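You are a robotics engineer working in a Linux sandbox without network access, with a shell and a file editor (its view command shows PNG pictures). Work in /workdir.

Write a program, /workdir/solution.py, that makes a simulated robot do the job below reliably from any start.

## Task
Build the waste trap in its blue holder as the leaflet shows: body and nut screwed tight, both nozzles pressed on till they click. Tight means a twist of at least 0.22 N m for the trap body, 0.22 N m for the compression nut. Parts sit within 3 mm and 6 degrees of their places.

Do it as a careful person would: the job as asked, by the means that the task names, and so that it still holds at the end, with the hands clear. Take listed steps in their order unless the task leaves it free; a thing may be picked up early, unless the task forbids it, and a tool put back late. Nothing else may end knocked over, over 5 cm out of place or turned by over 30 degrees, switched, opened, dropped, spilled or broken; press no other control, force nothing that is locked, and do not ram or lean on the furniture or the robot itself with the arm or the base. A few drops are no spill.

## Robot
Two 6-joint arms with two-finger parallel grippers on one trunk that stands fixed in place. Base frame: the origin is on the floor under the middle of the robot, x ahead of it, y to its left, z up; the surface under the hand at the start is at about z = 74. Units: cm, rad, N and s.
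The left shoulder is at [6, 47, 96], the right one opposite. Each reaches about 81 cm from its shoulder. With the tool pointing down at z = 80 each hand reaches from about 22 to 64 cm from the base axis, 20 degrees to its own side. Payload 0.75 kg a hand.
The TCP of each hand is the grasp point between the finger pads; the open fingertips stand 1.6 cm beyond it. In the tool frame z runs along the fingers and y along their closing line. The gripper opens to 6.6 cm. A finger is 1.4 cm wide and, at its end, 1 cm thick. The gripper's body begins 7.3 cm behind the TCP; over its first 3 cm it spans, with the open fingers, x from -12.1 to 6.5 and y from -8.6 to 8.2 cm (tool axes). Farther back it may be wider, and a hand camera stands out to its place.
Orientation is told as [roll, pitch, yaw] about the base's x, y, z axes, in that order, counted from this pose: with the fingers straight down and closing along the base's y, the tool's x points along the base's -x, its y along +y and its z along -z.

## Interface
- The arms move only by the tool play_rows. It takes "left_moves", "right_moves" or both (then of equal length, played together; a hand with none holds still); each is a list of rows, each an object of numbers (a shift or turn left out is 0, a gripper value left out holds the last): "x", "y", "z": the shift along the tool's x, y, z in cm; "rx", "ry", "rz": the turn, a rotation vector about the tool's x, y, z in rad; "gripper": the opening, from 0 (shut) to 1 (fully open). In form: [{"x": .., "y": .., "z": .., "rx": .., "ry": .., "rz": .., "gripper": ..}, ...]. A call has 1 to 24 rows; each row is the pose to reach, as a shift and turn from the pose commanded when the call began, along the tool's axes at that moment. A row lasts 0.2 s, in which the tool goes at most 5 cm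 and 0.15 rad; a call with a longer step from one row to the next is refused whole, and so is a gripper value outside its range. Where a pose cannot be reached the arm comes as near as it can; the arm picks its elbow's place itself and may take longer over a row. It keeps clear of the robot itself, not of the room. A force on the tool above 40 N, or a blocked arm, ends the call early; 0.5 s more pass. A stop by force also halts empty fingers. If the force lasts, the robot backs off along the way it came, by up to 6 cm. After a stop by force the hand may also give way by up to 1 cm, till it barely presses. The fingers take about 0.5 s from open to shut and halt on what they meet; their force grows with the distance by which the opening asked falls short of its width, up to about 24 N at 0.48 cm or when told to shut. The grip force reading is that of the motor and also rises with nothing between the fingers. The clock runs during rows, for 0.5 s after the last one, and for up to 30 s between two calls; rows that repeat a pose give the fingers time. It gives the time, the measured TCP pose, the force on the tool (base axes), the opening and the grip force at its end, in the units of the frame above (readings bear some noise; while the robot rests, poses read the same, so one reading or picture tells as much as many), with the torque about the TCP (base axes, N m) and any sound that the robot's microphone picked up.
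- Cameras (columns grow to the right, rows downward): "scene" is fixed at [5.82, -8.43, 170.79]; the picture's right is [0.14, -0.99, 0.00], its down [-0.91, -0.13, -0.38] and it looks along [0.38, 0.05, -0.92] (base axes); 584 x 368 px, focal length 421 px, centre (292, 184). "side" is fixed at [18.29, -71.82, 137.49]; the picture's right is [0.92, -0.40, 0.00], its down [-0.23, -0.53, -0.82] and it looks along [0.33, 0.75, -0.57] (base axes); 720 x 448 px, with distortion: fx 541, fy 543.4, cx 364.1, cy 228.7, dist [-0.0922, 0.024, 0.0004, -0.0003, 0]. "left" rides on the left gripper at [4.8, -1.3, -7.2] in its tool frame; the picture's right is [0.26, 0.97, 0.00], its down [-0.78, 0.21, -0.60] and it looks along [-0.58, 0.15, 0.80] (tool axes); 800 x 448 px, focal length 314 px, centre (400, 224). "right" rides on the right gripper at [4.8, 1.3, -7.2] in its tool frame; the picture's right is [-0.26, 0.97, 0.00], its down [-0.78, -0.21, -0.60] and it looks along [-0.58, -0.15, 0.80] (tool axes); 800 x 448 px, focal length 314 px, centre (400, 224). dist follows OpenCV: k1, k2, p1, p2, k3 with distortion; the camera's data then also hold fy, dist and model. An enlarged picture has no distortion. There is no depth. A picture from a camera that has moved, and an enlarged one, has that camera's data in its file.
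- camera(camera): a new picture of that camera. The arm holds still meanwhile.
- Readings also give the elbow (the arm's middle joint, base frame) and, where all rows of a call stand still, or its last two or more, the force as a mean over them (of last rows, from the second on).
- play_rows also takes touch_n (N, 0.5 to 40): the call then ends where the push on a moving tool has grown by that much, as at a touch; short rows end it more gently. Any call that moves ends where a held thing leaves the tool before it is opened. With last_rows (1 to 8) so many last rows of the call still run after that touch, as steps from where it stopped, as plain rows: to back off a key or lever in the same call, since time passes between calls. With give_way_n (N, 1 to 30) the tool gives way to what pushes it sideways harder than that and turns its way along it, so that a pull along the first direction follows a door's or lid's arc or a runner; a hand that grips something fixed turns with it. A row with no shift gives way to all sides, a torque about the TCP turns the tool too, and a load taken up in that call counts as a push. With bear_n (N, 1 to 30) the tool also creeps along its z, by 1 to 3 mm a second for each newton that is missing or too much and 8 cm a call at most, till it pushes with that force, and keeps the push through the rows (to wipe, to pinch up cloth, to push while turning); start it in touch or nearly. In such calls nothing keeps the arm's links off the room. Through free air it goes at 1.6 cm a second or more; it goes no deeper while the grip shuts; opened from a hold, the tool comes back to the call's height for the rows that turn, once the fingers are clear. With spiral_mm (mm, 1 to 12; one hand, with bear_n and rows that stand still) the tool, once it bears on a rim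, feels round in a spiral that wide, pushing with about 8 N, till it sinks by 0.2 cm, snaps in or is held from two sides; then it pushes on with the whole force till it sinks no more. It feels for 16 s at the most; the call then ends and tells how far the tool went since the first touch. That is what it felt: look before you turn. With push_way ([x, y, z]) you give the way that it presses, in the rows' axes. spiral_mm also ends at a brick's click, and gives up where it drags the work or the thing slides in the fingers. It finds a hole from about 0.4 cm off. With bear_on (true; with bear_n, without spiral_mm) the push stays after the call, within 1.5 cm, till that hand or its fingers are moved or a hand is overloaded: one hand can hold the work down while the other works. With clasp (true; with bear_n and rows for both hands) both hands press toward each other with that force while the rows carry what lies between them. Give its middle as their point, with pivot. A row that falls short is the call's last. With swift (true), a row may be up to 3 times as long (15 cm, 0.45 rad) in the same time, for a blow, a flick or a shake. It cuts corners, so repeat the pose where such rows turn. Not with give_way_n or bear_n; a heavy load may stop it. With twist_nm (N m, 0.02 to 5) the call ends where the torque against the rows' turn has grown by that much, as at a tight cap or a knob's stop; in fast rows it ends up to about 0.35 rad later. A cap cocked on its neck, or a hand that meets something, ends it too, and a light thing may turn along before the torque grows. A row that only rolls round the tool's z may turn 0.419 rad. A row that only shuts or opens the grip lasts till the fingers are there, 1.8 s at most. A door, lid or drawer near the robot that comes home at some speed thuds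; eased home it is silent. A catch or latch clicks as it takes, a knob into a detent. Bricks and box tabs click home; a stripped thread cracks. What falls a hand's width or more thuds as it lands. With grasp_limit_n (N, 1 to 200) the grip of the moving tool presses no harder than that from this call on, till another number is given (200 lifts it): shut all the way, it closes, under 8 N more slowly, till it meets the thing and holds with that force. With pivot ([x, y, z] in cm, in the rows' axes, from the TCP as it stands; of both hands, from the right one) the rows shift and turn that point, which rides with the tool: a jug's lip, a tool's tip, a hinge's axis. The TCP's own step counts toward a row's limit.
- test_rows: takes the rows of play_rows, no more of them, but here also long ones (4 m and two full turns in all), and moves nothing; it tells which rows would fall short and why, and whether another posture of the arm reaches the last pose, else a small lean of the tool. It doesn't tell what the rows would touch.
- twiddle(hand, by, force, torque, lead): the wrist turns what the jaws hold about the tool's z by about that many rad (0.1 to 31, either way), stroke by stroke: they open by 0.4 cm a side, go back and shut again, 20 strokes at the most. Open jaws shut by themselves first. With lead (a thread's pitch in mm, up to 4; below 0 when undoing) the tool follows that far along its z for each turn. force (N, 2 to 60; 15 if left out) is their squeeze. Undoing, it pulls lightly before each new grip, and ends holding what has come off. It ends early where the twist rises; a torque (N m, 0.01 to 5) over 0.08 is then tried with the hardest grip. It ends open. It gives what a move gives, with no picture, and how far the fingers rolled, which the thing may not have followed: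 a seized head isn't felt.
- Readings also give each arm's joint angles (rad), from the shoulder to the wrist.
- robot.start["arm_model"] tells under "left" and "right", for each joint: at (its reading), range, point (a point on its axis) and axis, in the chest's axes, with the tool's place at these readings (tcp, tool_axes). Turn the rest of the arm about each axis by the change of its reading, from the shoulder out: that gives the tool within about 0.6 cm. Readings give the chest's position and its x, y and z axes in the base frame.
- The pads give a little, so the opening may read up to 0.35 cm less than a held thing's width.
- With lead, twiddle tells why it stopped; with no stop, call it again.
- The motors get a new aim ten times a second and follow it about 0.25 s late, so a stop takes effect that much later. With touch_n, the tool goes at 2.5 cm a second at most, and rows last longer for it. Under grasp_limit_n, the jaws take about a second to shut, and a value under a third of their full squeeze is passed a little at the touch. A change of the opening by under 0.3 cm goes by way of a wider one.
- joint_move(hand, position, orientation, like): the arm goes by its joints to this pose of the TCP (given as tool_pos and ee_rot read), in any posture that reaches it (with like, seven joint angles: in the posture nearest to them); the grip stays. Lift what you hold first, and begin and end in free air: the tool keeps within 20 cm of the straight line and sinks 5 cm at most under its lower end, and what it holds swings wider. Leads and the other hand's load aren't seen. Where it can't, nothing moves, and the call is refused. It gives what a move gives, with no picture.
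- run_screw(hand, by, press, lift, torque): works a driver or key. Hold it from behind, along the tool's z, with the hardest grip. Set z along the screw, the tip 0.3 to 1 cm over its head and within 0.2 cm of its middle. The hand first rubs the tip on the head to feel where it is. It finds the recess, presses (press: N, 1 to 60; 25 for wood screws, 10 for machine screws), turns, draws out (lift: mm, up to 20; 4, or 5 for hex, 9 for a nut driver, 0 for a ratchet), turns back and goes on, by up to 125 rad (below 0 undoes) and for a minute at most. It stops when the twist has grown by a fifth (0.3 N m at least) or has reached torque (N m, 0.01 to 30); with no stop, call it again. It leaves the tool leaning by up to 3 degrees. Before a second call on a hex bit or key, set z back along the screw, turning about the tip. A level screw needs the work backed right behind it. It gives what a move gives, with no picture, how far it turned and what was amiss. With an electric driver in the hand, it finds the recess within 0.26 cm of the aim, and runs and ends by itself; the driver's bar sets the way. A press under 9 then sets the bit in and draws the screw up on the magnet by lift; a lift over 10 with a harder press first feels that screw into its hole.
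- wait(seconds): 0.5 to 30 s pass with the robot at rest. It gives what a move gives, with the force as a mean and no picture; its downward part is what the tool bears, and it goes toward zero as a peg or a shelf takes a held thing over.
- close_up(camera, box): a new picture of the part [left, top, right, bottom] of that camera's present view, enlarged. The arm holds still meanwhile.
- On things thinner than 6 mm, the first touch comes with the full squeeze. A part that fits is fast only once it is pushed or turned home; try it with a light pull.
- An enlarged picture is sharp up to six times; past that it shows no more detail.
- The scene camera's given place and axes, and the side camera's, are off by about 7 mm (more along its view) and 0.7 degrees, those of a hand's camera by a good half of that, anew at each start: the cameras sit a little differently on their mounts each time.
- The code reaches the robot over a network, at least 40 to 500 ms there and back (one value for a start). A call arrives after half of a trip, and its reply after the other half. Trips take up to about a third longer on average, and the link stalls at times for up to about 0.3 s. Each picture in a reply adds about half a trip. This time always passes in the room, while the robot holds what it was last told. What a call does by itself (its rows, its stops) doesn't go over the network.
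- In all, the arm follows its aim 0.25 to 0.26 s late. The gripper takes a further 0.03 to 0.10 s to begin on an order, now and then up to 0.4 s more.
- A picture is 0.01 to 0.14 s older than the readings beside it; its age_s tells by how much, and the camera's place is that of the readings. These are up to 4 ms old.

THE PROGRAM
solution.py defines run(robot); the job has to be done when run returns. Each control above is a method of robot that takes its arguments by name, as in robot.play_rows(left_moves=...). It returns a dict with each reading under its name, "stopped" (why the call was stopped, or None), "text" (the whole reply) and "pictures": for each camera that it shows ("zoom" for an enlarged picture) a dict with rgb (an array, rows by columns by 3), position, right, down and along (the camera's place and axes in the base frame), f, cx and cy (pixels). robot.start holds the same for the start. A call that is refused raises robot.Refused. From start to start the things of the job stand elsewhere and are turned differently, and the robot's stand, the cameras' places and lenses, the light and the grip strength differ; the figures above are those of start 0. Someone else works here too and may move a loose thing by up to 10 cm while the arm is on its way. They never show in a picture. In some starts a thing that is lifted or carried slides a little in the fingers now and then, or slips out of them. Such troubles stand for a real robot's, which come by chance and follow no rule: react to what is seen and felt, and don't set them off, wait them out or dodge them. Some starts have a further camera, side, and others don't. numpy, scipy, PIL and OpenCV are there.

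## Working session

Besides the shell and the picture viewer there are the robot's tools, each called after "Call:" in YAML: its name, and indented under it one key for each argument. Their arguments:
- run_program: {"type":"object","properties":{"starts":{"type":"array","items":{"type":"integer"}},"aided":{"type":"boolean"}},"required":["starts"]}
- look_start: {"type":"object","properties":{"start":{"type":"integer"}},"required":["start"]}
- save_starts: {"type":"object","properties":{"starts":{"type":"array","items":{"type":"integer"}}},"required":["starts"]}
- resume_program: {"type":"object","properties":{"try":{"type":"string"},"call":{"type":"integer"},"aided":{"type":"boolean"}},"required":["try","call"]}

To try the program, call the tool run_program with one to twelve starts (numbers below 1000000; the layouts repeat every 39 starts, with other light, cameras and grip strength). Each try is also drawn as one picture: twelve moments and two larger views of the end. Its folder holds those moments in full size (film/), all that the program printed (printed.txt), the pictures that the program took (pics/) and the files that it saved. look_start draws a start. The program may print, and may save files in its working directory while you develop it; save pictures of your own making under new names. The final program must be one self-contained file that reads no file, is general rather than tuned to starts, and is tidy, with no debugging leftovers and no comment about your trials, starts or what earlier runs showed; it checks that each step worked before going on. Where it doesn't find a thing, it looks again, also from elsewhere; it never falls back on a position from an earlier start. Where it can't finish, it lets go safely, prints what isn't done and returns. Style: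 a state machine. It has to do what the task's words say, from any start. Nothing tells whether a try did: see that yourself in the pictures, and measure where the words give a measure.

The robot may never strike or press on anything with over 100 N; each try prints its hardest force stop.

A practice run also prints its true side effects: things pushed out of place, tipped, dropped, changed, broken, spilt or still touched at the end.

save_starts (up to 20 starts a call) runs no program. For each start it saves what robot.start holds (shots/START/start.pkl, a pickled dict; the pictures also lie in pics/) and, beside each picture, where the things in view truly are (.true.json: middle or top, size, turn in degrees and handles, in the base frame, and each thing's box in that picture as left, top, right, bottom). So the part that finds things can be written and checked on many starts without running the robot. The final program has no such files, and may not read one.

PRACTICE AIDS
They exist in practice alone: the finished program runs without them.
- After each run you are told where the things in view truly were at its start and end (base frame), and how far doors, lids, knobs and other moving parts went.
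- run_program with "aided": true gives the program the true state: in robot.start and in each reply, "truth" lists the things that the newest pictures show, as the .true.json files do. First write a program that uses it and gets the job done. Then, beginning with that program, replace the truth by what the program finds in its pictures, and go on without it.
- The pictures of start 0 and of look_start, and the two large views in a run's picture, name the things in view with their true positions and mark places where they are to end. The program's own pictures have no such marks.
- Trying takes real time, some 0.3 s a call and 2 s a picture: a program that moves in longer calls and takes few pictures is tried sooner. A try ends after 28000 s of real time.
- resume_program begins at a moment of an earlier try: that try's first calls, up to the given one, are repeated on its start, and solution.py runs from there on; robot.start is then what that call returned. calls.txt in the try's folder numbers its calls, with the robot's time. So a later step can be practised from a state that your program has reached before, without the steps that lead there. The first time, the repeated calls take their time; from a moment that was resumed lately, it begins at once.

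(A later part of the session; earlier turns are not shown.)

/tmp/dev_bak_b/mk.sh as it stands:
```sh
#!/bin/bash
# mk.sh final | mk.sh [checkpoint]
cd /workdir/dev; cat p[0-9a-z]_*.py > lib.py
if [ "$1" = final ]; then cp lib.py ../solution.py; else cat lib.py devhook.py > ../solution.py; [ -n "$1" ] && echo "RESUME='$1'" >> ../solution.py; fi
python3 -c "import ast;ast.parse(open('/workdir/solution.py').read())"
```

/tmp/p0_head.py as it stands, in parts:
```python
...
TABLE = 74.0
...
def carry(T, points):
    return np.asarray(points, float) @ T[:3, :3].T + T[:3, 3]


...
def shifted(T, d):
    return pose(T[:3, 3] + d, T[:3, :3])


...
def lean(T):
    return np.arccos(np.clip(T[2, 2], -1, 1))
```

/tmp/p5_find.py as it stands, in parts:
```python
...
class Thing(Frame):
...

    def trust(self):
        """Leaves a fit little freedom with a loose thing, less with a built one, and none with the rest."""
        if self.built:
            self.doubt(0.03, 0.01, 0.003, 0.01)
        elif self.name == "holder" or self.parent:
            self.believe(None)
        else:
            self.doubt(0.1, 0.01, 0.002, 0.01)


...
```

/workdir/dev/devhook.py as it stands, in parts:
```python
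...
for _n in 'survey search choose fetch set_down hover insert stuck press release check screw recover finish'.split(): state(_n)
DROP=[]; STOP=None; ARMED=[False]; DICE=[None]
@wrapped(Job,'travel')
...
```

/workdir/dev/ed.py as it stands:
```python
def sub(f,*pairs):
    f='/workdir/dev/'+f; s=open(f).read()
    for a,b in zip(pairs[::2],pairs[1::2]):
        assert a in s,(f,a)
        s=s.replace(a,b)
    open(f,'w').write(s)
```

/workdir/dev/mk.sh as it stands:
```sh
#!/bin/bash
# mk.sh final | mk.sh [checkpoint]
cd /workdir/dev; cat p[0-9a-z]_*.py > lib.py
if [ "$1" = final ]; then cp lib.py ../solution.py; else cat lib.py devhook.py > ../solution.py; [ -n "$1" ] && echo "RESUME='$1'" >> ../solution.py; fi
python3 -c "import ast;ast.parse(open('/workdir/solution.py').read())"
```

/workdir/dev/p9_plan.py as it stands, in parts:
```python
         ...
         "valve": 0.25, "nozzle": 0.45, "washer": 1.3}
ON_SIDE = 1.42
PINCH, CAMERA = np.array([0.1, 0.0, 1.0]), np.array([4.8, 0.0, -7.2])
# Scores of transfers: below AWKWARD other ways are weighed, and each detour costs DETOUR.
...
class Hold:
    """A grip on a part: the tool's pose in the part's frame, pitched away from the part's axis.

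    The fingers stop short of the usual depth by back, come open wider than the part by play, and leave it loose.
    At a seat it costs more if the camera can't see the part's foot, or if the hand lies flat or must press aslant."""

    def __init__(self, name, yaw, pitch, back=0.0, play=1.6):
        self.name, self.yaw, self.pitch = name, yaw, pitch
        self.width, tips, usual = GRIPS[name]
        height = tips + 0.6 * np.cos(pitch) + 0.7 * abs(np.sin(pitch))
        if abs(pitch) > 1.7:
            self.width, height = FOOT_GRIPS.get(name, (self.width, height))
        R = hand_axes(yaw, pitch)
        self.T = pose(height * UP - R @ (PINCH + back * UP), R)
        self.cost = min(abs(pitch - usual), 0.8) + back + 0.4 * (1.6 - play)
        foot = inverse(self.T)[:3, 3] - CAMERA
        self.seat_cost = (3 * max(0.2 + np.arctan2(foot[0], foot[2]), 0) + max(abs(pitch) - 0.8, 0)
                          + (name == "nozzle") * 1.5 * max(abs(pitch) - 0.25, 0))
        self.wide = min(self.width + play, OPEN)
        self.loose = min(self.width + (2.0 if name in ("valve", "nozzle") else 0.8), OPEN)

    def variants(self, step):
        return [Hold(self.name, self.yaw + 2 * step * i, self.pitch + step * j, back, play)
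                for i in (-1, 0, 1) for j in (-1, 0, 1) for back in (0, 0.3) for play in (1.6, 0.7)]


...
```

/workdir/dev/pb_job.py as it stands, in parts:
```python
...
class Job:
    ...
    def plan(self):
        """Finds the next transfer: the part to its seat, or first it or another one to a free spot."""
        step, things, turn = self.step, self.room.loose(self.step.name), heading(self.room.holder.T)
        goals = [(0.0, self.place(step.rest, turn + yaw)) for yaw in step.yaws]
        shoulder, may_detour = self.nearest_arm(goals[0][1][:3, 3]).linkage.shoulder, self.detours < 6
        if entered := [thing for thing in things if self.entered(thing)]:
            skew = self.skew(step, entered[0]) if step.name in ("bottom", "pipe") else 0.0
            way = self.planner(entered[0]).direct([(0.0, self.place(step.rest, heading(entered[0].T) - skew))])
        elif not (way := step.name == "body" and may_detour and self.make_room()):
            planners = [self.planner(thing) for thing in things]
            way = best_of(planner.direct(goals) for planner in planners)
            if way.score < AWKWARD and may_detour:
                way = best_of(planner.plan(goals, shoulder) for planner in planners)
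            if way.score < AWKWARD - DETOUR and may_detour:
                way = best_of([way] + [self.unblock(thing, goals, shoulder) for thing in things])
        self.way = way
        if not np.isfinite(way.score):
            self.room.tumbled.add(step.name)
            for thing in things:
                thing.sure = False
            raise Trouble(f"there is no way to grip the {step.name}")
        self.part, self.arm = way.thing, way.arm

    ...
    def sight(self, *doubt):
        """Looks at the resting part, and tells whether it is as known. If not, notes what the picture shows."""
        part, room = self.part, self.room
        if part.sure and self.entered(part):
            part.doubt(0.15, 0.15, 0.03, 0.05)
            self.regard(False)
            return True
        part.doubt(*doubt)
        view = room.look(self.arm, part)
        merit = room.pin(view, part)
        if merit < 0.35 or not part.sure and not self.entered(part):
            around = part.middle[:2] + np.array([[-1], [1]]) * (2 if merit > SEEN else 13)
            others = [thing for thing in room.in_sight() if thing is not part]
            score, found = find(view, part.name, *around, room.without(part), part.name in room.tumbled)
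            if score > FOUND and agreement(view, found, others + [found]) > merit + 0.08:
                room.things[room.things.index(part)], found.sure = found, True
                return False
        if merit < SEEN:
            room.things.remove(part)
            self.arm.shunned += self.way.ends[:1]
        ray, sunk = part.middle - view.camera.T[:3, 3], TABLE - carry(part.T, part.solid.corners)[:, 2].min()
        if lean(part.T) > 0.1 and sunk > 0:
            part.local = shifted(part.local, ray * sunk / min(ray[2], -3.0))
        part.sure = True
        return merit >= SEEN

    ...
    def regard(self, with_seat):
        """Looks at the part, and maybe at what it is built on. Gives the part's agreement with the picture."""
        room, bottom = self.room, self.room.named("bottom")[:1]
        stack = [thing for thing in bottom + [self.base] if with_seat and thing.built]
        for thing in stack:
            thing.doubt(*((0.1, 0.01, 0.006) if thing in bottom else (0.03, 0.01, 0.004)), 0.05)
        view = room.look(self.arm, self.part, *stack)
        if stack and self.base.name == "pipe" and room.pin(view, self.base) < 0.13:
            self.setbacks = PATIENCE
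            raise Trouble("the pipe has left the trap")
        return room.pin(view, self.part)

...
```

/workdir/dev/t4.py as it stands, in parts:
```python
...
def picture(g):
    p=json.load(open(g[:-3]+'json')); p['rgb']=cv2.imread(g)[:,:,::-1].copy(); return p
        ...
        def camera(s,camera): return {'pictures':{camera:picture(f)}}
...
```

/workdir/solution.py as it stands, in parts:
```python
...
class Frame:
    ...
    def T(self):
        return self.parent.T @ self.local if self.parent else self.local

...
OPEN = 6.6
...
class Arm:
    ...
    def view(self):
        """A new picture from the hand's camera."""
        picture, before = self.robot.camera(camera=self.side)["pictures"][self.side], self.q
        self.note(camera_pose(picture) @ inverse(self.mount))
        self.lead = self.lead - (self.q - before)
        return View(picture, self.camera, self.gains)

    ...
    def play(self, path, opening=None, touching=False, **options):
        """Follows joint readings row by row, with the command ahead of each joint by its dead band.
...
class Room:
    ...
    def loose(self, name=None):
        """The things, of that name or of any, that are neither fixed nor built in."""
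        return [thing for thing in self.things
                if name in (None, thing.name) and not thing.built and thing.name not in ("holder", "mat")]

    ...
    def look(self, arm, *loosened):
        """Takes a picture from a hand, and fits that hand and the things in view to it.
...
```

```bash
cd /workdir/dev; python3 - <<'E'
from ed import sub
sub('pb_job.py', '''        ray, sunk = part.middle - view.camera.T[:3, 3], TABLE - carry(part.T, part.solid.corners)[:, 2].min()
        if lean(part.T) > 0.1 and sunk > 0:
            part.local = shifted(part.local, ray * sunk / min(ray[2], -3.0))
''','''        part.surface(view.camera.T[:3, 3])
''',
'''        """Finds the next transfer: the part to its seat, or first it or another one to a free spot."""
''','''        """Finds the next transfer: the part to its seat, or first it or another one to a free spot.

        If there is none, the part is marked for a closer look."""
''',
'''        """Looks at the part, and maybe at what it is built on. Gives the part's agreement with the picture."""
''','''        """Looks at the part, and maybe at what it is built on. Gives the part's agreement with the picture.

        The job is given up if the pipe is gone from under the part."""
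''')
sub('p5_find.py', '''    def trust(self):
''','''    def surface(self, eye):
        """Brings a leaning thing that a fit has sunk into the table back up, along the line of sight."""
        ray, sunk = self.middle - eye, TABLE - carry(self.T, self.solid.corners)[:, 2].min()
        if lean(self.T) > 0.1 and sunk > 0:
            self.local = shifted(self.local, ray * sunk / min(ray[2], -3.0))

    def trust(self):
''')
sub('p9_plan.py', '''    The fingers stop short of the usual depth by back, come open wider than the part by play, and leave it loose.
''','''    The fingers stop short of the usual depth by back, and come to the part wider than it by play.
''',
'''        self.loose = min(self.width + (2.0 if name in ("valve", "nozzle") else 0.8), OPEN)
''','''        self.loose = min(self.width + RELEASE.get(name, 0.8), OPEN)
''',
'''ON_SIDE = 1.42
''','''# The parts from which the fingers open farther than usual, so that they can't catch on the pipe's fittings.
RELEASE = {"valve": 2.0, "nozzle": 2.0}
ON_SIDE = 1.42
''')
E
bash mk.sh final; mkdir -p bak/j; cp p*_*.py ../solution.py bak/j/; awk 'length>120' ../solution.py | wc -l; python3 -m pyflakes ../solution.py 2>&1 | head; diff bak/i/solution.py ../solution.py; cat p0_head.py | head -40
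```

```text
0
python3.13: No module named pyflakes
706a707,712
>     def surface(self, eye):
>         """Brings a leaning thing that a fit has sunk into the table back up, along the line of sight."""
>         ray, sunk = self.middle - eye, TABLE - carry(self.T, self.solid.corners)[:, 2].min()
>         if lean(self.T) > 0.1 and sunk > 0:
>             self.local = shifted(self.local, ray * sunk / min(ray[2], -3.0))
> 
1417a1424,1425
> # The parts from which the fingers open farther than usual, so that they can't catch on the pipe's fittings.
> RELEASE = {"valve": 2.0, "nozzle": 2.0}
1427c1435
<     The fingers stop short of the usual depth by back, and open wider than the part by play.
---
>     The fingers stop short of the usual depth by back, and come to the part wider than it by play.
1442c1450,1451
<         self.wide, self.loose = min(self.width + play, OPEN), min(self.width + 0.8, OPEN)
---
>         self.wide = min(self.width + play, OPEN)
>         self.loose = min(self.width + RELEASE.get(name, 0.8), OPEN)
1472c1481
<     if T[2, 2] > -0.3 or abs(T[2, 1]) > 0.5 or (over := (points[:, 2] - needs).min() - TABLE) < -0.4:
---
>     if T[2, 2] > -0.3 or abs(T[2, 1]) > 0.5 or (over := (points[:, 2] - needs).min() - TABLE) < -0.9:
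1801c1810,1812
<         """Finds the next transfer: the part to its seat, or first it or another one to a free spot."""
---
>         """Finds the next transfer: the part to its seat, or first it or another one to a free spot.
> 
>         If there is none, the part is marked for a closer look."""
1814a1826
>         self.way = way
1815a1828,1830
>             self.room.tumbled.add(step.name)
>             for thing in things:
>                 thing.sure = False
1817c1832
<         self.way, self.part, self.arm = way, way.thing, way.arm
---
>         self.part, self.arm = way.thing, way.arm
1852a1868
>         part.surface(view.camera.T[:3, 3])
1860c1876
<         for pitch, turn in itertools.product((0.55, 0.2), (0, 0.5, -0.5, 1.0, -1.0)):
---
>         for pitch, turn in itertools.product((0.55, 0.2), np.roll((0, 0.5, -0.5, 1.0, -1.0), -int(self.setbacks / 3))):
1875c1891,1893
<         """Looks at the part, and maybe at what it is built on. Gives the part's agreement with the picture."""
---
>         """Looks at the part, and maybe at what it is built on. Gives the part's agreement with the picture.
> 
>         The job is given up if the pipe is gone from under the part."""
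1881,1882c1899,1901
<         if stack and self.base.name == "pipe":
<             room.pin(view, self.base)
---
>         if stack and self.base.name == "pipe" and room.pin(view, self.base) < 0.13:
>             self.setbacks = PATIENCE
>             raise Trouble("the pipe has left the trap")
1911c1930
<         arm.stay(min(arm.held_width + 0.8, OPEN))
---
>         arm.stay(self.way.hold.loose)
"""Builds the waste trap in its holder, step by step as the leaflet shows.

Units are cm, rad, N and s. Poses are 4 x 4 matrices in the base frame unless said otherwise.
"""
import functools
import itertools

import cv2
import numpy as np
from scipy import ndimage
from scipy.spatial import ConvexHull
from scipy.spatial.transform import Rotation

TABLE = 74.0
UP = np.array([0.0, 0.0, 1.0])


class Trouble(Exception):
    """Something has not gone as it should."""


# ---------------------------------------------------------------- poses

def rot_x(a):
    c, s = np.cos(a), np.sin(a)
    return np.array([[1, 0, 0], [0, c, -s], [0, s, c]])


def rot_y(a):
    c, s = np.cos(a), np.sin(a)
    return np.array([[c, 0, s], [0, 1, 0], [-s, 0, c]])


def rot_z(a):
    c, s = np.cos(a), np.sin(a)
    return np.array([[c, -s, 0], [s, c, 0], [0, 0, 1]])


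def rot_exp(w):
    return cv2.Rodrigues(np.array(w, float))[0]
```

Call:
run_program:
  starts: [356,357,358,359,360,361,362,363,364,365,366,367]

```text
start 356: the program ran to its end; ended at 1110 s after 482 calls; force stops 0; side effects: none; picture: runs/045_start356/film.png
truly, at the start (base frame, cm): trap bottom middle [37.9, 14.0, 76.8], turned -82.0 degrees; crumb catcher middle [45.0, 4.1, 76.5], turned 100.0 degrees; large seal middle [52.8, 13.4, 75.8], turned -90.0 degrees; cone washer middle [59.8, -7.7, 74.4], turned -97.0 degrees; inlet pipe middle [52.9, -14.1, 80.5], turned -90.0 degrees; check valve middle [44.7, -6.5, 75.4], turned -83.0 degrees; check valve middle [30.9, -22.3, 75.4], turned 28.0 degrees; inlet washer middle [41.7, -17.5, 74.6], turned -83.0 degrees; trap body middle [45.2, 25.4, 77.9], turned -129.0 degrees; compression nut middle [33.0, -15.4, 75.1], turned 43.0 degrees; hose nozzle middle [54.2, -25.2, 76.2], turned 160.0 degrees; hose nozzle middle [27.7, -4.5, 76.2], turned 23.0 degrees; cloth rail middle [34.9, -37.7, 74.7], turned -90.0 degrees; caddy frame middle [50.5, -41.0, 77.0], turned -93.0 degrees; parts board middle [52.8, -1.6, 75.5], turned -90.0 degrees; white jet middle [28.7, 34.4, 74.6], turned -90.0 degrees
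truly, at the end (base frame, cm): trap bottom middle [36.5, 1.0, 78.0], turned -90.0 degrees; crumb catcher middle [36.4, 1.1, 79.8], turned 86.0 degrees; large seal middle [36.4, 1.0, 79.5], turned -116.0 degrees; cone washer middle [36.5, 1.0, 87.6], turned -52.0 degrees; inlet pipe middle [36.5, 1.0, 89.5], turned -88.0 degrees; check valve middle [36.3, 5.9, 93.1], turned -87.0 degrees; check valve middle [36.6, -3.7, 93.1], turned 91.0 degrees; inlet washer middle [36.5, 1.0, 95.1], turned -68.0 degrees; trap body middle [36.6, -0.5, 83.6], turned -89.0 degrees; compression nut middle [36.5, 1.0, 87.3], turned -54.0 degrees; hose nozzle middle [36.6, -3.7, 94.5], turned -150.0 degrees; hose nozzle middle [36.3, 5.8, 94.5], turned 130.0 degrees; orange jet middle [28.7, 43.8, 74.8], turned -90.0 degrees; orange jet middle [28.7, 48.5, 74.8], turned -90.0 degrees; white jet middle [28.7, 39.1, 74.6], turned -90.0 degrees; drain valve middle [35.0, 47.0, 75.1], turned -90.0 degrees
The trap is built.

start 357: the program ran to its end; ended at 1245 s after 587 calls; force stops 0; side effects: none; picture: runs/045_start357/film.png
truly, at the start (base frame, cm): trap bottom middle [33.0, -7.6, 76.8], turned -95.0 degrees; crumb catcher middle [55.5, 31.4, 76.5], turned 87.0 degrees; large seal middle [59.2, 23.3, 75.8], turned -93.0 degrees; cone washer middle [63.3, 15.8, 75.0], turned -104.0 degrees; inlet pipe middle [60.6, -1.9, 80.5], turned -146.0 degrees; check valve middle [39.1, -6.1, 75.4], turned -152.0 degrees; check valve middle [56.5, -16.3, 75.4], turned -9.0 degrees; inlet washer middle [45.7, 18.4, 74.6], turned -102.0 degrees; trap body middle [35.9, 19.8, 77.9], turned 22.0 degrees; compression nut middle [47.8, -9.2, 75.1], turned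 -149.0 degrees; hose nozzle middle [40.5, -17.1, 76.2], turned -161.0 degrees; hose nozzle middle [31.5, 7.3, 76.2], turned 176.0 degrees; white jet middle [33.7, 39.4, 74.6], turned -90.0 degrees; hub nut middle [40.0, 40.0, 74.9], turned -90.0 degrees; parts board middle [58.5, 8.3, 75.5], turned -93.0 degrees; white jet middle [33.7, 44.1, 74.6], turned -90.0 degrees
truly, at the end (base frame, cm): trap bottom middle [41.5, 6.0, 78.0], turned -90.0 degrees; crumb catcher middle [41.4, 6.1, 79.8], turned 60.0 degrees; large seal middle [41.5, 6.1, 79.5], turned -93.0 degrees; cone washer middle [41.5, 6.1, 87.6], turned -142.0 degrees; inlet pipe middle [41.5, 6.1, 89.5], turned -89.0 degrees; check valve middle [41.4, 10.8, 93.1], turned 142.0 degrees; check valve middle [41.6, 1.3, 93.1], turned 24.0 degrees; inlet washer middle [41.5, 6.1, 95.1], turned -118.0 degrees; trap body middle [41.5, 4.5, 83.6], turned -90.0 degrees; compression nut middle [41.5, 6.0, 87.3], turned 39.0 degrees; hose nozzle middle [41.6, 1.3, 94.5], turned -115.0 degrees; hose nozzle middle [41.4, 10.9, 94.5], turned 178.0 degrees; orange jet middle [33.7, 48.8, 74.8], turned -90.0 degrees; white jet middle [33.7, 44.1, 74.6], turned -90.0 degrees; white jet middle [33.7, 39.4, 74.6], turned -90.0 degrees; orange jet middle [33.7, 53.5, 74.8], turned -90.0 degrees
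Setback: the cone isn't home yet
Setback: the cone isn't home yet
Setback: the cone isn't home yet
Setback: the cone isn't home yet
Setback: the cone isn't home yet
Setback: the cone isn't home yet
Setback: the cone isn't home yet
The trap is built.

start 358: the program ran to its end; ended at 1358 s after 594 calls; force stops 0; side effects: none; picture: runs/045_start358/film.png
truly, at the start (base frame, cm): trap bottom middle [42.5, 33.9, 76.8], turned -157.0 degrees; crumb catcher middle [50.8, 35.2, 76.5], turned -143.0 degrees; large seal middle [63.7, 32.2, 75.8], turned -86.0 degrees; cone washer middle [61.9, 16.9, 75.2], turned 36.0 degrees; inlet pipe middle [58.2, -6.3, 79.7], turned -176.0 degrees; check valve middle [36.0, -15.1, 75.4], turned -123.0 degrees; check valve middle [41.5, -15.4, 75.4], turned -3.0 degrees; inlet washer middle [54.4, 1.2, 74.6], turned -172.0 degrees; trap body middle [53.8, 22.4, 77.9], turned -99.0 degrees; compression nut middle [41.3, -3.0, 75.1], turned 15.0 degrees; hose nozzle middle [52.7, -13.9, 76.2], turned 159.0 degrees; hose nozzle middle [35.4, 17.9, 76.2], turned -129.0 degrees; hub nut middle [45.0, 45.0, 74.9], turned -90.0 degrees; white jet middle [38.7, 44.4, 74.6], turned -90.0 degrees; bearing washer middle [53.0, 45.8, 75.7], turned -90.0 degrees; white jet middle [38.7, 49.1, 74.6], turned -90.0 degrees
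truly, at the end (base frame, cm): trap bottom middle [46.5, 11.0, 78.0], turned 150.0 degrees; crumb catcher middle [46.6, 11.0, 79.8], turned -173.0 degrees; large seal middle [46.6, 11.1, 79.5], turned -119.0 degrees; cone washer middle [46.6, 11.0, 87.6], turned 132.0 degrees; inlet pipe middle [46.5, 11.0, 89.5], turned -90.0 degrees; check valve middle [46.6, 15.8, 93.1], turned -108.0 degrees; check valve middle [46.5, 6.2, 93.1], turned 118.0 degrees; inlet washer middle [46.5, 11.0, 95.1], turned -125.0 degrees; trap body middle [46.6, 9.5, 83.6], turned -89.0 degrees; compression nut middle [46.5, 11.0, 87.3], turned -144.0 degrees; hose nozzle middle [46.4, 6.2, 94.6], turned -103.0 degrees; hose nozzle middle [46.5, 15.8, 94.5], turned -112.0 degrees; white jet middle [38.7, 44.4, 74.6], turned -90.0 degrees; white jet middle [38.7, 49.1, 74.6], turned -90.0 degrees; orange jet middle [38.7, 53.8, 74.8], turned -90.0 degrees; drip dish middle [43.5, -50.5, 75.8], turned -90.0 degrees
Setback: the cone isn't home yet
Setback: the cone isn't home yet
Setback: the cone doesn't go in
Setback: the cone doesn't go in
Setback: the cone doesn't go in
Setback: the cone isn't home yet
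The trap is built.

start 359: the program ran to its end; ended at 1072 s after 505 calls; force stops 0; side effects: none; picture: runs/045_start359/film.png
truly, at the start (base frame, cm): trap bottom middle [48.0, 10.8, 76.8], turned -110.0 degrees; crumb catcher middle [33.2, 23.4, 76.5], turned 121.0 degrees; large seal middle [59.1, 10.0, 75.8], turned -91.0 degrees; cone washer middle [49.5, 2.5, 74.4], turned -41.0 degrees; inlet pipe middle [58.5, -10.2, 80.5], turned -106.0 degrees; check valve middle [34.2, -15.3, 75.4], turned 84.0 degrees; check valve middle [33.7, -0.8, 75.4], turned -140.0 degrees; inlet washer middle [46.0, -16.5, 74.6], turned 78.0 degrees; trap body middle [43.9, 21.2, 77.9], turned -113.0 degrees; compression nut middle [35.1, 7.3, 75.1], turned -92.0 degrees; hose nozzle middle [31.7, -10.2, 76.2], turned -103.0 degrees; hose nozzle middle [45.0, -29.4, 76.2], turned 143.0 degrees; white jet middle [33.7, 29.4, 74.6], turned -90.0 degrees; hub nut middle [40.0, 30.0, 74.9], turned -90.0 degrees; white jet middle [33.7, 34.1, 74.6], turned -90.0 degrees; bearing washer middle [48.0, 30.8, 75.7], turned -90.0 degrees
truly, at the end (base frame, cm): trap bottom middle [41.5, -4.0, 78.0], turned -151.0 degrees; crumb catcher middle [41.5, -3.9, 79.8], turned 119.0 degrees; large seal middle [41.5, -4.0, 79.5], turned -108.0 degrees; cone washer middle [41.5, -3.9, 87.5], turned 1.0 degrees; inlet pipe middle [41.5, -4.0, 89.5], turned -90.0 degrees; check valve middle [41.5, 0.8, 93.1], turned 140.0 degrees; check valve middle [41.4, -8.7, 93.1], turned -137.0 degrees; inlet washer middle [41.5, -4.0, 95.1], turned 60.0 degrees; trap body middle [41.5, -5.5, 83.6], turned -91.0 degrees; compression nut middle [41.5, -4.0, 87.3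], turned 50.0 degrees; hose nozzle middle [41.5, -8.8, 94.5], turned -14.0 degrees; hose nozzle middle [41.4, 0.7, 94.6], turned -157.0 degrees; orange jet middle [33.7, 43.5, 74.8], turned -90.0 degrees; orange jet middle [33.7, 38.8, 74.8], turned -90.0 degrees; white jet middle [33.7, 34.1, 74.6], turned -90.0 degrees; drain valve middle [40.0, 42.0, 75.1], turned -90.0 degrees
Setback: the cone isn't home yet
The trap is built.

start 360: the program ran to its end; ended at 687 s after 184 calls; force stops 0; side effects: tp bowl on the floor; picture: runs/045_start360/film.png
truly, at the start (base frame, cm): trap bottom middle [36.2, 21.3, 76.8], turned -161.0 degrees; crumb catcher middle [49.0, 34.2, 76.5], turned 162.0 degrees; large seal middle [56.7, 21.6, 75.8], turned -87.0 degrees; cone washer middle [42.5, -6.3, 74.4], turned 16.0 degrees; inlet pipe middle [55.1, -11.0, 80.5], turned -161.0 degrees; check valve middle [33.3, -11.9, 75.4], turned 131.0 degrees; check valve middle [38.5, -13.4, 75.4], turned -99.0 degrees; inlet washer middle [52.9, 4.2, 75.0], turned -33.0 degrees; trap body middle [45.8, 23.9, 77.9], turned -72.0 degrees; compression nut middle [32.3, 9.3, 75.1], turned 178.0 degrees; hose nozzle middle [65.4, 15.2, 76.2], turned -171.0 degrees; hose nozzle middle [33.9, -3.8, 76.2], turned 112.0 degrees; cloth rail middle [39.9, -32.7, 74.7], turned -90.0 degrees; white jet middle [33.7, 39.4, 74.6], turned -90.0 degrees; hub nut middle [40.0, 40.0, 74.9], turned -90.0 degrees; bearing washer middle [48.0, 40.8, 75.7], turned -90.0 degrees
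truly, at the end (base frame, cm): trap bottom middle [6.8, -30.1, 2.9], turned 42.0 degrees; crumb catcher middle [49.0, 34.2, 76.5], turned 162.0 degrees; large seal middle [56.7, 21.6, 75.8], turned -87.0 degrees; cone washer middle [42.5, -6.3, 74.4], turned 16.0 degrees; inlet pipe middle [55.1, -11.0, 80.5], turned -161.0 degrees; check valve middle [33.3, -11.9, 75.4], turned 131.0 degrees; check valve middle [38.5, -13.4, 75.4], turned -99.0 degrees; inlet washer middle [52.9, 4.2, 75.0], turned -33.0 degrees; trap body middle [45.8, 23.9, 77.9], turned -72.0 degrees; compression nut middle [32.3, 9.3, 75.1], turned 178.0 degrees; hose nozzle middle [65.4, 15.2, 76.2], turned -171.0 degrees; hose nozzle middle [33.9, -3.8, 76.2], turned 112.0 degrees; white jet middle [33.7, 44.1, 74.6], turned -90.0 degrees; orange jet middle [33.7, 48.8, 74.8], turned -90.0 degrees; white jet middle [33.7, 39.4, 74.6], turned -90.0 degrees; orange jet middle [33.7, 53.5, 74.8], turned -90.0 degrees
Setback: the bottom has left the fingers
Setback: there is no way to grip the bottom
Setback: there is no way to grip the bottom
Setback: there is no way to grip the bottom
Setback: there is no way to grip the bottom
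Setback: there is no way to grip the bottom
Not done: bottom, catcher, seal, body, cone, nut, pipe, valve, valve, nozzle, nozzle, washer

start 361: the program ran to its end; ended at 1105 s after 502 calls; force stops 0; side effects: none; picture: runs/045_start361/film.png
truly, at the start (base frame, cm): trap bottom middle [40.6, 20.9, 76.8], turned -101.0 degrees; crumb catcher middle [31.9, 18.4, 76.5], turned 143.0 degrees; large seal middle [58.5, 21.0, 75.8], turned -90.0 degrees; cone washer middle [60.8, 11.8, 75.2], turned 59.0 degrees; inlet pipe middle [57.5, -3.3, 80.5], turned -32.0 degrees; check valve middle [49.8, 5.6, 75.4], turned -70.0 degrees; check valve middle [33.8, -17.9, 75.4], turned -66.0 degrees; inlet washer middle [42.2, -5.3, 74.6], turned -147.0 degrees; trap body middle [51.9, 32.1, 77.9], turned -97.0 degrees; compression nut middle [31.9, -3.7, 75.1], turned 124.0 degrees; hose nozzle middle [40.1, -18.8, 76.2], turned 68.0 degrees; hose nozzle middle [44.0, -13.1, 76.2], turned -165.0 degrees; cloth rail middle [39.9, -32.7, 74.7], turned -90.0 degrees; caddy frame middle [55.5, -36.0, 77.0], turned -93.0 degrees; parts board middle [58.5, 6.0, 75.5], turned -90.0 degrees; white jet middle [33.7, 39.4, 74.6], turned -90.0 degrees
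truly, at the end (base frame, cm): trap bottom middle [41.5, 6.0, 78.0], turned -90.0 degrees; crumb catcher middle [41.5, 6.1, 79.8], turned 141.0 degrees; large seal middle [41.5, 6.0, 79.5], turned -129.0 degrees; cone washer middle [41.6, 6.1, 87.6], turned 45.0 degrees; inlet pipe middle [41.6, 6.0, 89.5], turned -91.0 degrees; check valve middle [41.4, 1.2, 93.1], turned 112.0 degrees; check valve middle [41.7, 10.7, 93.1], turned -55.0 degrees; inlet washer middle [41.6, 6.0, 95.1], turned -117.0 degrees; trap body middle [41.5, 4.5, 83.6], turned -90.0 degrees; compression nut middle [41.5, 6.0, 87.3], turned -3.0 degrees; hose nozzle middle [41.4, 1.2, 94.5], turned 51.0 degrees; hose nozzle middle [41.6, 10.7, 94.6], turned 135.0 degrees; white jet middle [33.7, 44.1, 74.6], turned -90.0 degrees; orange jet middle [33.7, 48.8, 74.8], turned -90.0 degrees; white jet middle [33.7, 39.4, 74.6], turned -90.0 degrees; pump cover middle [40.0, 46.3, 74.8], turned -90.0 degrees
Setback: the washer isn't home yet
The trap is built.

start 362: the program ran to its end; ended at 1136 s after 524 calls; force stops 0; side effects: none; picture: runs/045_start362/film.png
truly, at the start (base frame, cm): trap bottom middle [55.9, 22.9, 76.8], turned -1.0 degrees; crumb catcher middle [37.7, 17.3, 76.5], turned 11.0 degrees; large seal middle [57.9, 10.4, 75.8], turned -89.0 degrees; cone washer middle [49.1, 2.7, 74.4], turned -69.0 degrees; inlet pipe middle [58.7, -28.2, 76.2], turned 1.0 degrees; check valve middle [33.1, -8.4, 75.4], turned 146.0 degrees; check valve middle [34.5, -25.5, 75.4], turned -169.0 degrees; inlet washer middle [30.2, 5.3, 74.6], turned 71.0 degrees; trap body middle [47.9, 12.6, 77.9], turned 90.0 degrees; compression nut middle [38.2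, 9.8, 75.1], turned 70.0 degrees; hose nozzle middle [41.0, -21.9, 76.2], turned -58.0 degrees; hose nozzle middle [33.2, -20.7, 76.2], turned -95.0 degrees; parts board middle [58.1, -4.6, 75.5], turned -89.0 degrees; white jet middle [33.7, 29.4, 74.6], turned -90.0 degrees; hub nut middle [40.0, 30.0, 74.9], turned -90.0 degrees; white jet middle [33.7, 34.1, 74.6], turned -90.0 degrees
truly, at the end (base frame, cm): trap bottom middle [41.5, -4.0, 78.0], turned -29.0 degrees; crumb catcher middle [41.6, -3.9, 79.8], turned -4.0 degrees; large seal middle [41.5, -4.0, 79.5], turned -75.0 degrees; cone washer middle [41.5, -4.0, 87.6], turned -14.0 degrees; inlet pipe middle [41.5, -4.0, 89.5], turned 91.0 degrees; check valve middle [41.6, -8.8, 93.1], turned 38.0 degrees; check valve middle [41.5, 0.8, 93.1], turned -105.0 degrees; inlet washer middle [41.6, -4.0, 95.1], turned 71.0 degrees; trap body middle [41.5, -5.5, 83.6], turned -89.0 degrees; compression nut middle [41.5, -4.0, 87.3], turned -132.0 degrees; hose nozzle middle [41.4, 0.7, 94.5], turned -74.0 degrees; hose nozzle middle [41.6, -8.8, 94.6], turned -83.0 degrees; orange jet middle [33.7, 43.5, 74.8], turned -90.0 degrees; orange jet middle [33.7, 38.8, 74.8], turned -90.0 degrees; white jet middle [33.7, 34.1, 74.6], turned -90.0 degrees; drain valve middle [40.0, 42.0, 75.1], turned -90.0 degrees
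The trap is built.

start 363: the program ran to its end; ended at 956 s after 447 calls; force stops 0; side effects: none; picture: runs/045_start363/film.png
truly, at the start (base frame, cm): trap bottom middle [41.5, 20.8, 76.8], turned -30.0 degrees; crumb catcher middle [35.5, 31.0, 76.5], turned 42.0 degrees; large seal middle [60.3, 23.4, 75.8], turned -91.0 degrees; cone washer middle [64.6, 9.4, 75.0], turned -117.0 degrees; inlet pipe middle [60.7, -15.2, 79.7], turned -5.0 degrees; check valve middle [30.7, 4.2, 75.4], turned -130.0 degrees; check valve middle [47.3, -10.2, 75.4], turned 144.0 degrees; inlet washer middle [63.2, -4.9, 75.4], turned 168.0 degrees; trap body middle [51.3, 13.4, 77.9], turned -88.0 degrees; compression nut middle [33.0, -5.3, 75.1], turned -108.0 degrees; hose nozzle middle [51.9, 1.7, 76.2], turned -43.0 degrees; hose nozzle middle [33.3, -12.4, 76.2], turned -155.0 degrees; white jet middle [33.7, 39.4, 74.6], turned -90.0 degrees; hub nut middle [40.0, 40.0, 74.9], turned -90.0 degrees; white jet middle [33.7, 44.1, 74.6], turned -90.0 degrees; bearing washer middle [48.0, 40.8, 75.7], turned -90.0 degrees
truly, at the end (base frame, cm): trap bottom middle [41.5, 6.0, 78.0], turned -30.0 degrees; crumb catcher middle [41.5, 6.0, 79.8], turned 27.0 degrees; large seal middle [41.5, 6.0, 79.5], turned -107.0 degrees; cone washer middle [41.5, 6.1, 87.6], turned -48.0 degrees; inlet pipe middle [41.5, 6.1, 89.5], turned 89.0 degrees; check valve middle [41.5, 10.9, 93.1], turned -140.0 degrees; check valve middle [41.4, 1.3, 93.1], turned 161.0 degrees; inlet washer middle [41.5, 6.1, 95.1], turned -133.0 degrees; trap body middle [41.5, 4.5, 83.6], turned -90.0 degrees; compression nut middle [41.5, 6.0, 87.3], turned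 112.0 degrees; hose nozzle middle [41.4, 1.3, 94.5], turned -61.0 degrees; hose nozzle middle [41.5, 10.8, 94.5], turned -155.0 degrees; white jet middle [33.7, 44.1, 74.6], turned -90.0 degrees; orange jet middle [33.7, 48.8, 74.8], turned -90.0 degrees; white jet middle [33.7, 39.4, 74.6], turned -90.0 degrees; orange jet middle [33.7, 53.5, 74.8], turned -90.0 degrees
The trap is built.

start 364: the program ran to its end; ended at 997 s after 463 calls; force stops 0; side effects: none; picture: runs/045_start364/film.png
truly, at the start (base frame, cm): trap bottom middle [44.9, 37.8, 76.8], turned -85.0 degrees; crumb catcher middle [32.3, 23.8, 76.5], turned 101.0 degrees; large seal middle [53.5, 26.0, 75.8], turned -90.0 degrees; cone washer middle [59.7, 15.4, 74.4], turned 74.0 degrees; inlet pipe middle [50.0, -5.7, 80.5], turned -80.0 degrees; check valve middle [43.4, -6.9, 75.4], turned -103.0 degrees; check valve middle [29.3, -8.0, 75.4], turned -145.0 degrees; inlet washer middle [42.3, 23.0, 74.6], turned 124.0 degrees; trap body middle [32.6, 36.5, 77.9], turned 72.0 degrees; compression nut middle [28.7, -0.1, 75.1], turned -145.0 degrees; hose nozzle middle [41.3, 0.3, 76.2], turned 104.0 degrees; hose nozzle middle [37.0, -5.3, 76.2], turned -75.0 degrees; hub nut middle [35.0, 45.0, 74.9], turned -90.0 degrees; bearing washer middle [43.0, 45.8, 75.7], turned -90.0 degrees; cloth rail middle [34.9, -27.7, 74.7], turned -90.0 degrees; white jet middle [28.7, 44.4, 74.6], turned -90.0 degrees
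truly, at the end (base frame, cm): trap bottom middle [36.5, 11.0, 78.0], turned -90.0 degrees; crumb catcher middle [36.5, 11.1, 79.8], turned 96.0 degrees; large seal middle [36.5, 11.0, 79.5], turned -120.0 degrees; cone washer middle [36.5, 11.0, 87.6], turned 28.0 degrees; inlet pipe middle [36.5, 11.1, 89.5], turned -89.0 degrees; check valve middle [36.6, 6.3, 93.1], turned -87.0 degrees; check valve middle [36.4, 15.9, 93.1], turned -116.0 degrees; inlet washer middle [36.5, 11.0, 95.1], turned 44.0 degrees; trap body middle [36.6, 9.5, 83.6], turned -89.0 degrees; compression nut middle [36.5, 11.0, 87.3], turned -14.0 degrees; hose nozzle middle [36.6, 6.3, 94.6], turned 91.0 degrees; hose nozzle middle [36.4, 15.9, 94.5], turned -73.0 degrees; white jet middle [28.7, 44.4, 74.6], turned -90.0 degrees; white jet middle [28.7, 49.1, 74.6], turned -90.0 degrees; orange jet middle [28.7, 53.8, 74.8], turned -90.0 degrees; drip dish middle [33.5, -50.5, 75.8], turned -90.0 degrees
The trap is built.

start 365: the program ran to its end; ended at 1048 s after 493 calls; force stops 0; side effects: none; picture: runs/045_start365/film.png
truly, at the start (base frame, cm): trap bottom middle [51.1, -5.0, 76.8], turned -46.0 degrees; crumb catcher middle [61.5, 42.4, 76.5], turned 79.0 degrees; large seal middle [63.3, 23.7, 75.8], turned -90.0 degrees; cone washer middle [65.6, -11.0, 75.0], turned 36.0 degrees; inlet pipe middle [57.1, 3.5, 79.7], turned 6.0 degrees; check valve middle [36.6, 17.0, 75.4], turned 41.0 degrees; check valve middle [37.7, 13.2, 75.4], turned 122.0 degrees; inlet washer middle [41.9, 28.2, 74.6], turned -160.0 degrees; trap body middle [52.4, 35.9, 77.9], turned 104.0 degrees; compression nut middle [40.4, -11.9, 75.1], turned -79.0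 degrees; hose nozzle middle [55.3, -15.7, 76.2], turned 14.0 degrees; hose nozzle middle [37.0, 3.1, 76.2], turned 145.0 degrees; cloth rail middle [44.9, -27.7, 74.7], turned -90.0 degrees; caddy frame middle [60.5, -31.0, 77.0], turned -93.0 degrees; parts board middle [63.3, 8.7, 75.5], turned -90.0 degrees; white jet middle [38.7, 44.4, 74.6], turned -90.0 degrees
truly, at the end (base frame, cm): trap bottom middle [46.5, 11.0, 78.0], turned -150.0 degrees; crumb catcher middle [46.6, 11.1, 79.8], turned 36.0 degrees; large seal middle [46.5, 11.1, 79.5], turned -122.0 degrees; cone washer middle [46.6, 11.1, 87.6], turned 93.0 degrees; inlet pipe middle [46.5, 11.1, 89.5], turned 90.0 degrees; check valve middle [46.5, 15.9, 93.1], turned 77.0 degrees; check valve middle [46.5, 6.3, 93.1], turned 135.0 degrees; inlet washer middle [46.5, 11.1, 95.1], turned -110.0 degrees; trap body middle [46.5, 9.5, 83.6], turned -89.0 degrees; compression nut middle [46.5, 11.0, 87.3], turned 109.0 degrees; hose nozzle middle [46.5, 6.3, 94.5], turned 115.0 degrees; hose nozzle middle [46.4, 15.9, 94.5], turned -151.0 degrees; white jet middle [38.7, 44.4, 74.6], turned -90.0 degrees; white jet middle [38.7, 49.1, 74.6], turned -90.0 degrees; orange jet middle [38.7, 53.8, 74.8], turned -90.0 degrees; orange jet middle [38.7, 58.5, 74.8], turned -90.0 degrees
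The trap is built.

start 366: the program ran to its end; ended at 1063 s after 481 calls; force stops 0; side effects: none; picture: runs/045_start366/film.png
truly, at the start (base frame, cm): trap bottom middle [30.9, 14.1, 76.8], turned 128.0 degrees; crumb catcher middle [27.4, -2.4, 76.5], turned -18.0 degrees; large seal middle [53.5, 16.0, 75.8], turned -90.0 degrees; cone washer middle [52.7, 27.9, 74.4], turned 125.0 degrees; inlet pipe middle [42.0, -14.7, 75.9], turned -72.0 degrees; check valve middle [57.3, -20.7, 75.4], turned 59.0 degrees; check valve middle [46.0, -17.6, 75.4], turned -162.0 degrees; inlet washer middle [44.9, 5.7, 74.6], turned 59.0 degrees; trap body middle [42.1, 18.9, 77.9], turned -79.0 degrees; compression nut middle [28.7, -12.1, 75.1], turned -96.0 degrees; hose nozzle middle [34.2, -11.9, 76.2], turned -107.0 degrees; hose nozzle middle [45.6, -22.6, 76.2], turned 134.0 degrees; hub nut middle [35.0, 35.0, 74.9], turned -90.0 degrees; bearing washer middle [43.0, 35.8, 75.7], turned -90.0 degrees; white jet middle [28.7, 34.4, 74.6], turned -90.0 degrees; washer rest middle [43.0, 40.0, 74.7], turned -90.0 degrees
truly, at the end (base frame, cm): trap bottom middle [36.5, 1.0, 78.0], turned 90.0 degrees; crumb catcher middle [36.4, 1.0, 79.8], turned -3.0 degrees; large seal middle [36.4, 1.1, 79.5], turned -104.0 degrees; cone washer middle [36.5, 1.0, 87.6], turned 107.0 degrees; inlet pipe middle [36.5, 1.1, 89.5], turned 90.0 degrees; check valve middle [36.5, 5.8, 93.1], turned 104.0 degrees; check valve middle [36.5, -3.7, 93.1], turned -148.0 degrees; inlet washer middle [36.4, 1.1, 95.1], turned 1.0 degrees; trap body middle [36.5, -0.5, 83.6], turned -89.0 degrees; compression nut middle [36.5, 1.0, 87.3], turned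 109.0 degrees; hose nozzle middle [36.4, -3.7, 94.5], turned -82.0 degrees; hose nozzle middle [36.5, 5.8, 94.6], turned -168.0 degrees; orange jet middle [28.7, 43.8, 74.8], turned -90.0 degrees; orange jet middle [28.7, 48.5, 74.8], turned -90.0 degrees; white jet middle [28.7, 39.1, 74.6], turned -90.0 degrees; drain valve middle [35.0, 47.0, 75.1], turned -90.0 degrees
The trap is built.

start 367: the program ran to its end; ended at 1156 s after 496 calls; force stops 0; side effects: none; picture: runs/045_start367/film.png
truly, at the start (base frame, cm): trap bottom middle [38.2, 16.8, 76.8], turned 179.0 degrees; crumb catcher middle [39.5, 25.9, 76.5], turned 20.0 degrees; large seal middle [59.0, 11.8, 75.8], turned -84.0 degrees; cone washer middle [34.1, 2.2, 74.4], turned 35.0 degrees; inlet pipe middle [57.9, -8.4, 80.5], turned 5.0 degrees; check valve middle [31.6, 11.5, 75.4], turned -2.0 degrees; check valve middle [49.6, -19.5, 75.4], turned -44.0 degrees; inlet washer middle [48.6, 27.0, 74.6], turned 45.0 degrees; trap body middle [49.3, 17.0, 77.9], turned -100.0 degrees; compression nut middle [42.9, -8.7, 75.1], turned 146.0 degrees; hose nozzle middle [51.0, 7.2, 76.2], turned -145.0 degrees; hose nozzle middle [30.7, -13.3, 76.2], turned -140.0 degrees; white jet middle [33.7, 34.4, 74.6], turned -90.0 degrees; hub nut middle [40.0, 35.0, 74.9], turned -90.0 degrees; bearing washer middle [48.0, 35.8, 75.7], turned -90.0 degrees; white jet middle [33.7, 39.1, 74.6], turned -90.0 degrees
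truly, at the end (base frame, cm): trap bottom middle [41.5, 1.0, 78.0], turned 150.0 degrees; crumb catcher middle [41.6, 1.1, 79.8], turned 5.0 degrees; large seal middle [41.6, 1.1, 79.5], turned -129.0 degrees; cone washer middle [41.5, 1.0, 87.5], turned -14.0 degrees; inlet pipe middle [41.5, 1.0, 89.5], turned 89.0 degrees; check valve middle [41.6, 5.8, 93.1], turned 14.0 degrees; check valve middle [41.4, -3.8, 93.1], turned -14.0 degrees; inlet washer middle [41.6, 1.0, 95.1], turned 31.0 degrees; trap body middle [41.5, -0.5, 83.6], turned -91.0 degrees; compression nut middle [41.5, 1.0, 87.3], turned -60.0 degrees; hose nozzle middle [41.4, -3.7, 94.5], turned -97.0 degrees; hose nozzle middle [41.6, 5.8, 94.5], turned -123.0 degrees; orange jet middle [33.7, 43.8, 74.8], turned -90.0 degrees; orange jet middle [33.7, 48.5, 74.8], turned -90.0 degrees; white jet middle [33.7, 39.1, 74.6], turned -90.0 degrees; white jet middle [33.7, 34.4, 74.6], turned -90.0 degrees
The trap is built.
```

```bash
cd /workdir; ls runs/045_start357/pics | grep -E '(left|right).png' | tr '\n' ' '; echo; ls runs/045_start360/film; sed -n 20,34p runs/045_start360/calls.txt | tr '\n' ';'; cd dev; sed -i 's/^DROP=\[\]; STOP=None/DROP=[]; STOP="cone"/' devhook.py; bash mk.sh
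```

```text
000_left.png 000_right.png 014_left.png 015_right.png 020_right.png 026_left.png 029_left.png 039_left.png 042_left.png 044_left.png 062_left.png 065_left.png 067_left.png 072_left.png 075_left.png 077_left.png 093_left.png 096_left.png 099_left.png 108_left.png 110_left.png 113_left.png 129_left.png 132_left.png 134_left.png 138_left.png 141_left.png 148_left.png 151_left.png 153_left.png 159_left.png 161_left.png 164_left.png 175_left.png 179_left.png 197_left.png 213_left.png 240_left.png 244_left.png 246_left.png 248_left.png 256_left.png 259_left.png 261_left.png 273_left.png 276_left.png 278_left.png 287_left.png 291_left.png 293_left.png 302_left.png 306_left.png 308_left.png 317_left.png 321_right.png 323_right.png 331_right.png 334_right.png 336_right.png 346_right.png 350_left.png 352_left.png 362_left.png 366_right.png 368_right.png 377_right.png 379_right.png 381_right.png 387_right.png 389_right.png 391_right.png 402_right.png 406_left.png 422_left.png 435_left.png 458_left.png 462_right.png 464_right.png 468_right.png 471_right.png 473_right.png 492_right.png 496_left.png 499_left.png 504_left.png 506_left.png 508_left.png 520_left.png 523_right.png 526_right.png 531_right.png 533_right.png 535_right.png 547_right.png 550_left.png 553_left.png 559_left.png 561_left.png 563_left.png 579_left.png 583_right.png 585_right.png 590_right.png 592_right.png 594_right.png 610_right.png 614_left.png 616_left.png 622_left.png 624_left.png 626_left.png 640_left.png 
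00_0s.png
01_32s.png
02_60s.png
03_89s.png
04_133s.png
05_245s.png
06_306s.png
07_382s.png
08_443s.png
09_526s.png
10_625s.png
11_687s.png
20 59.8 s camera;21 68.0 s play_rows;22 68.0 s camera;23 72.4 s play_rows;24 72.5 s camera;25 76.7 s play_rows;26 78.1 s play_rows;27 79.5 s play_rows;28 80.9 s play_rows;29 82.9 s play_rows;30 82.9 s camera;31 88.8 s play_rows;32 90.2 s play_rows;33 92.5 s play_rows;34 93.7 s play_rows;
```

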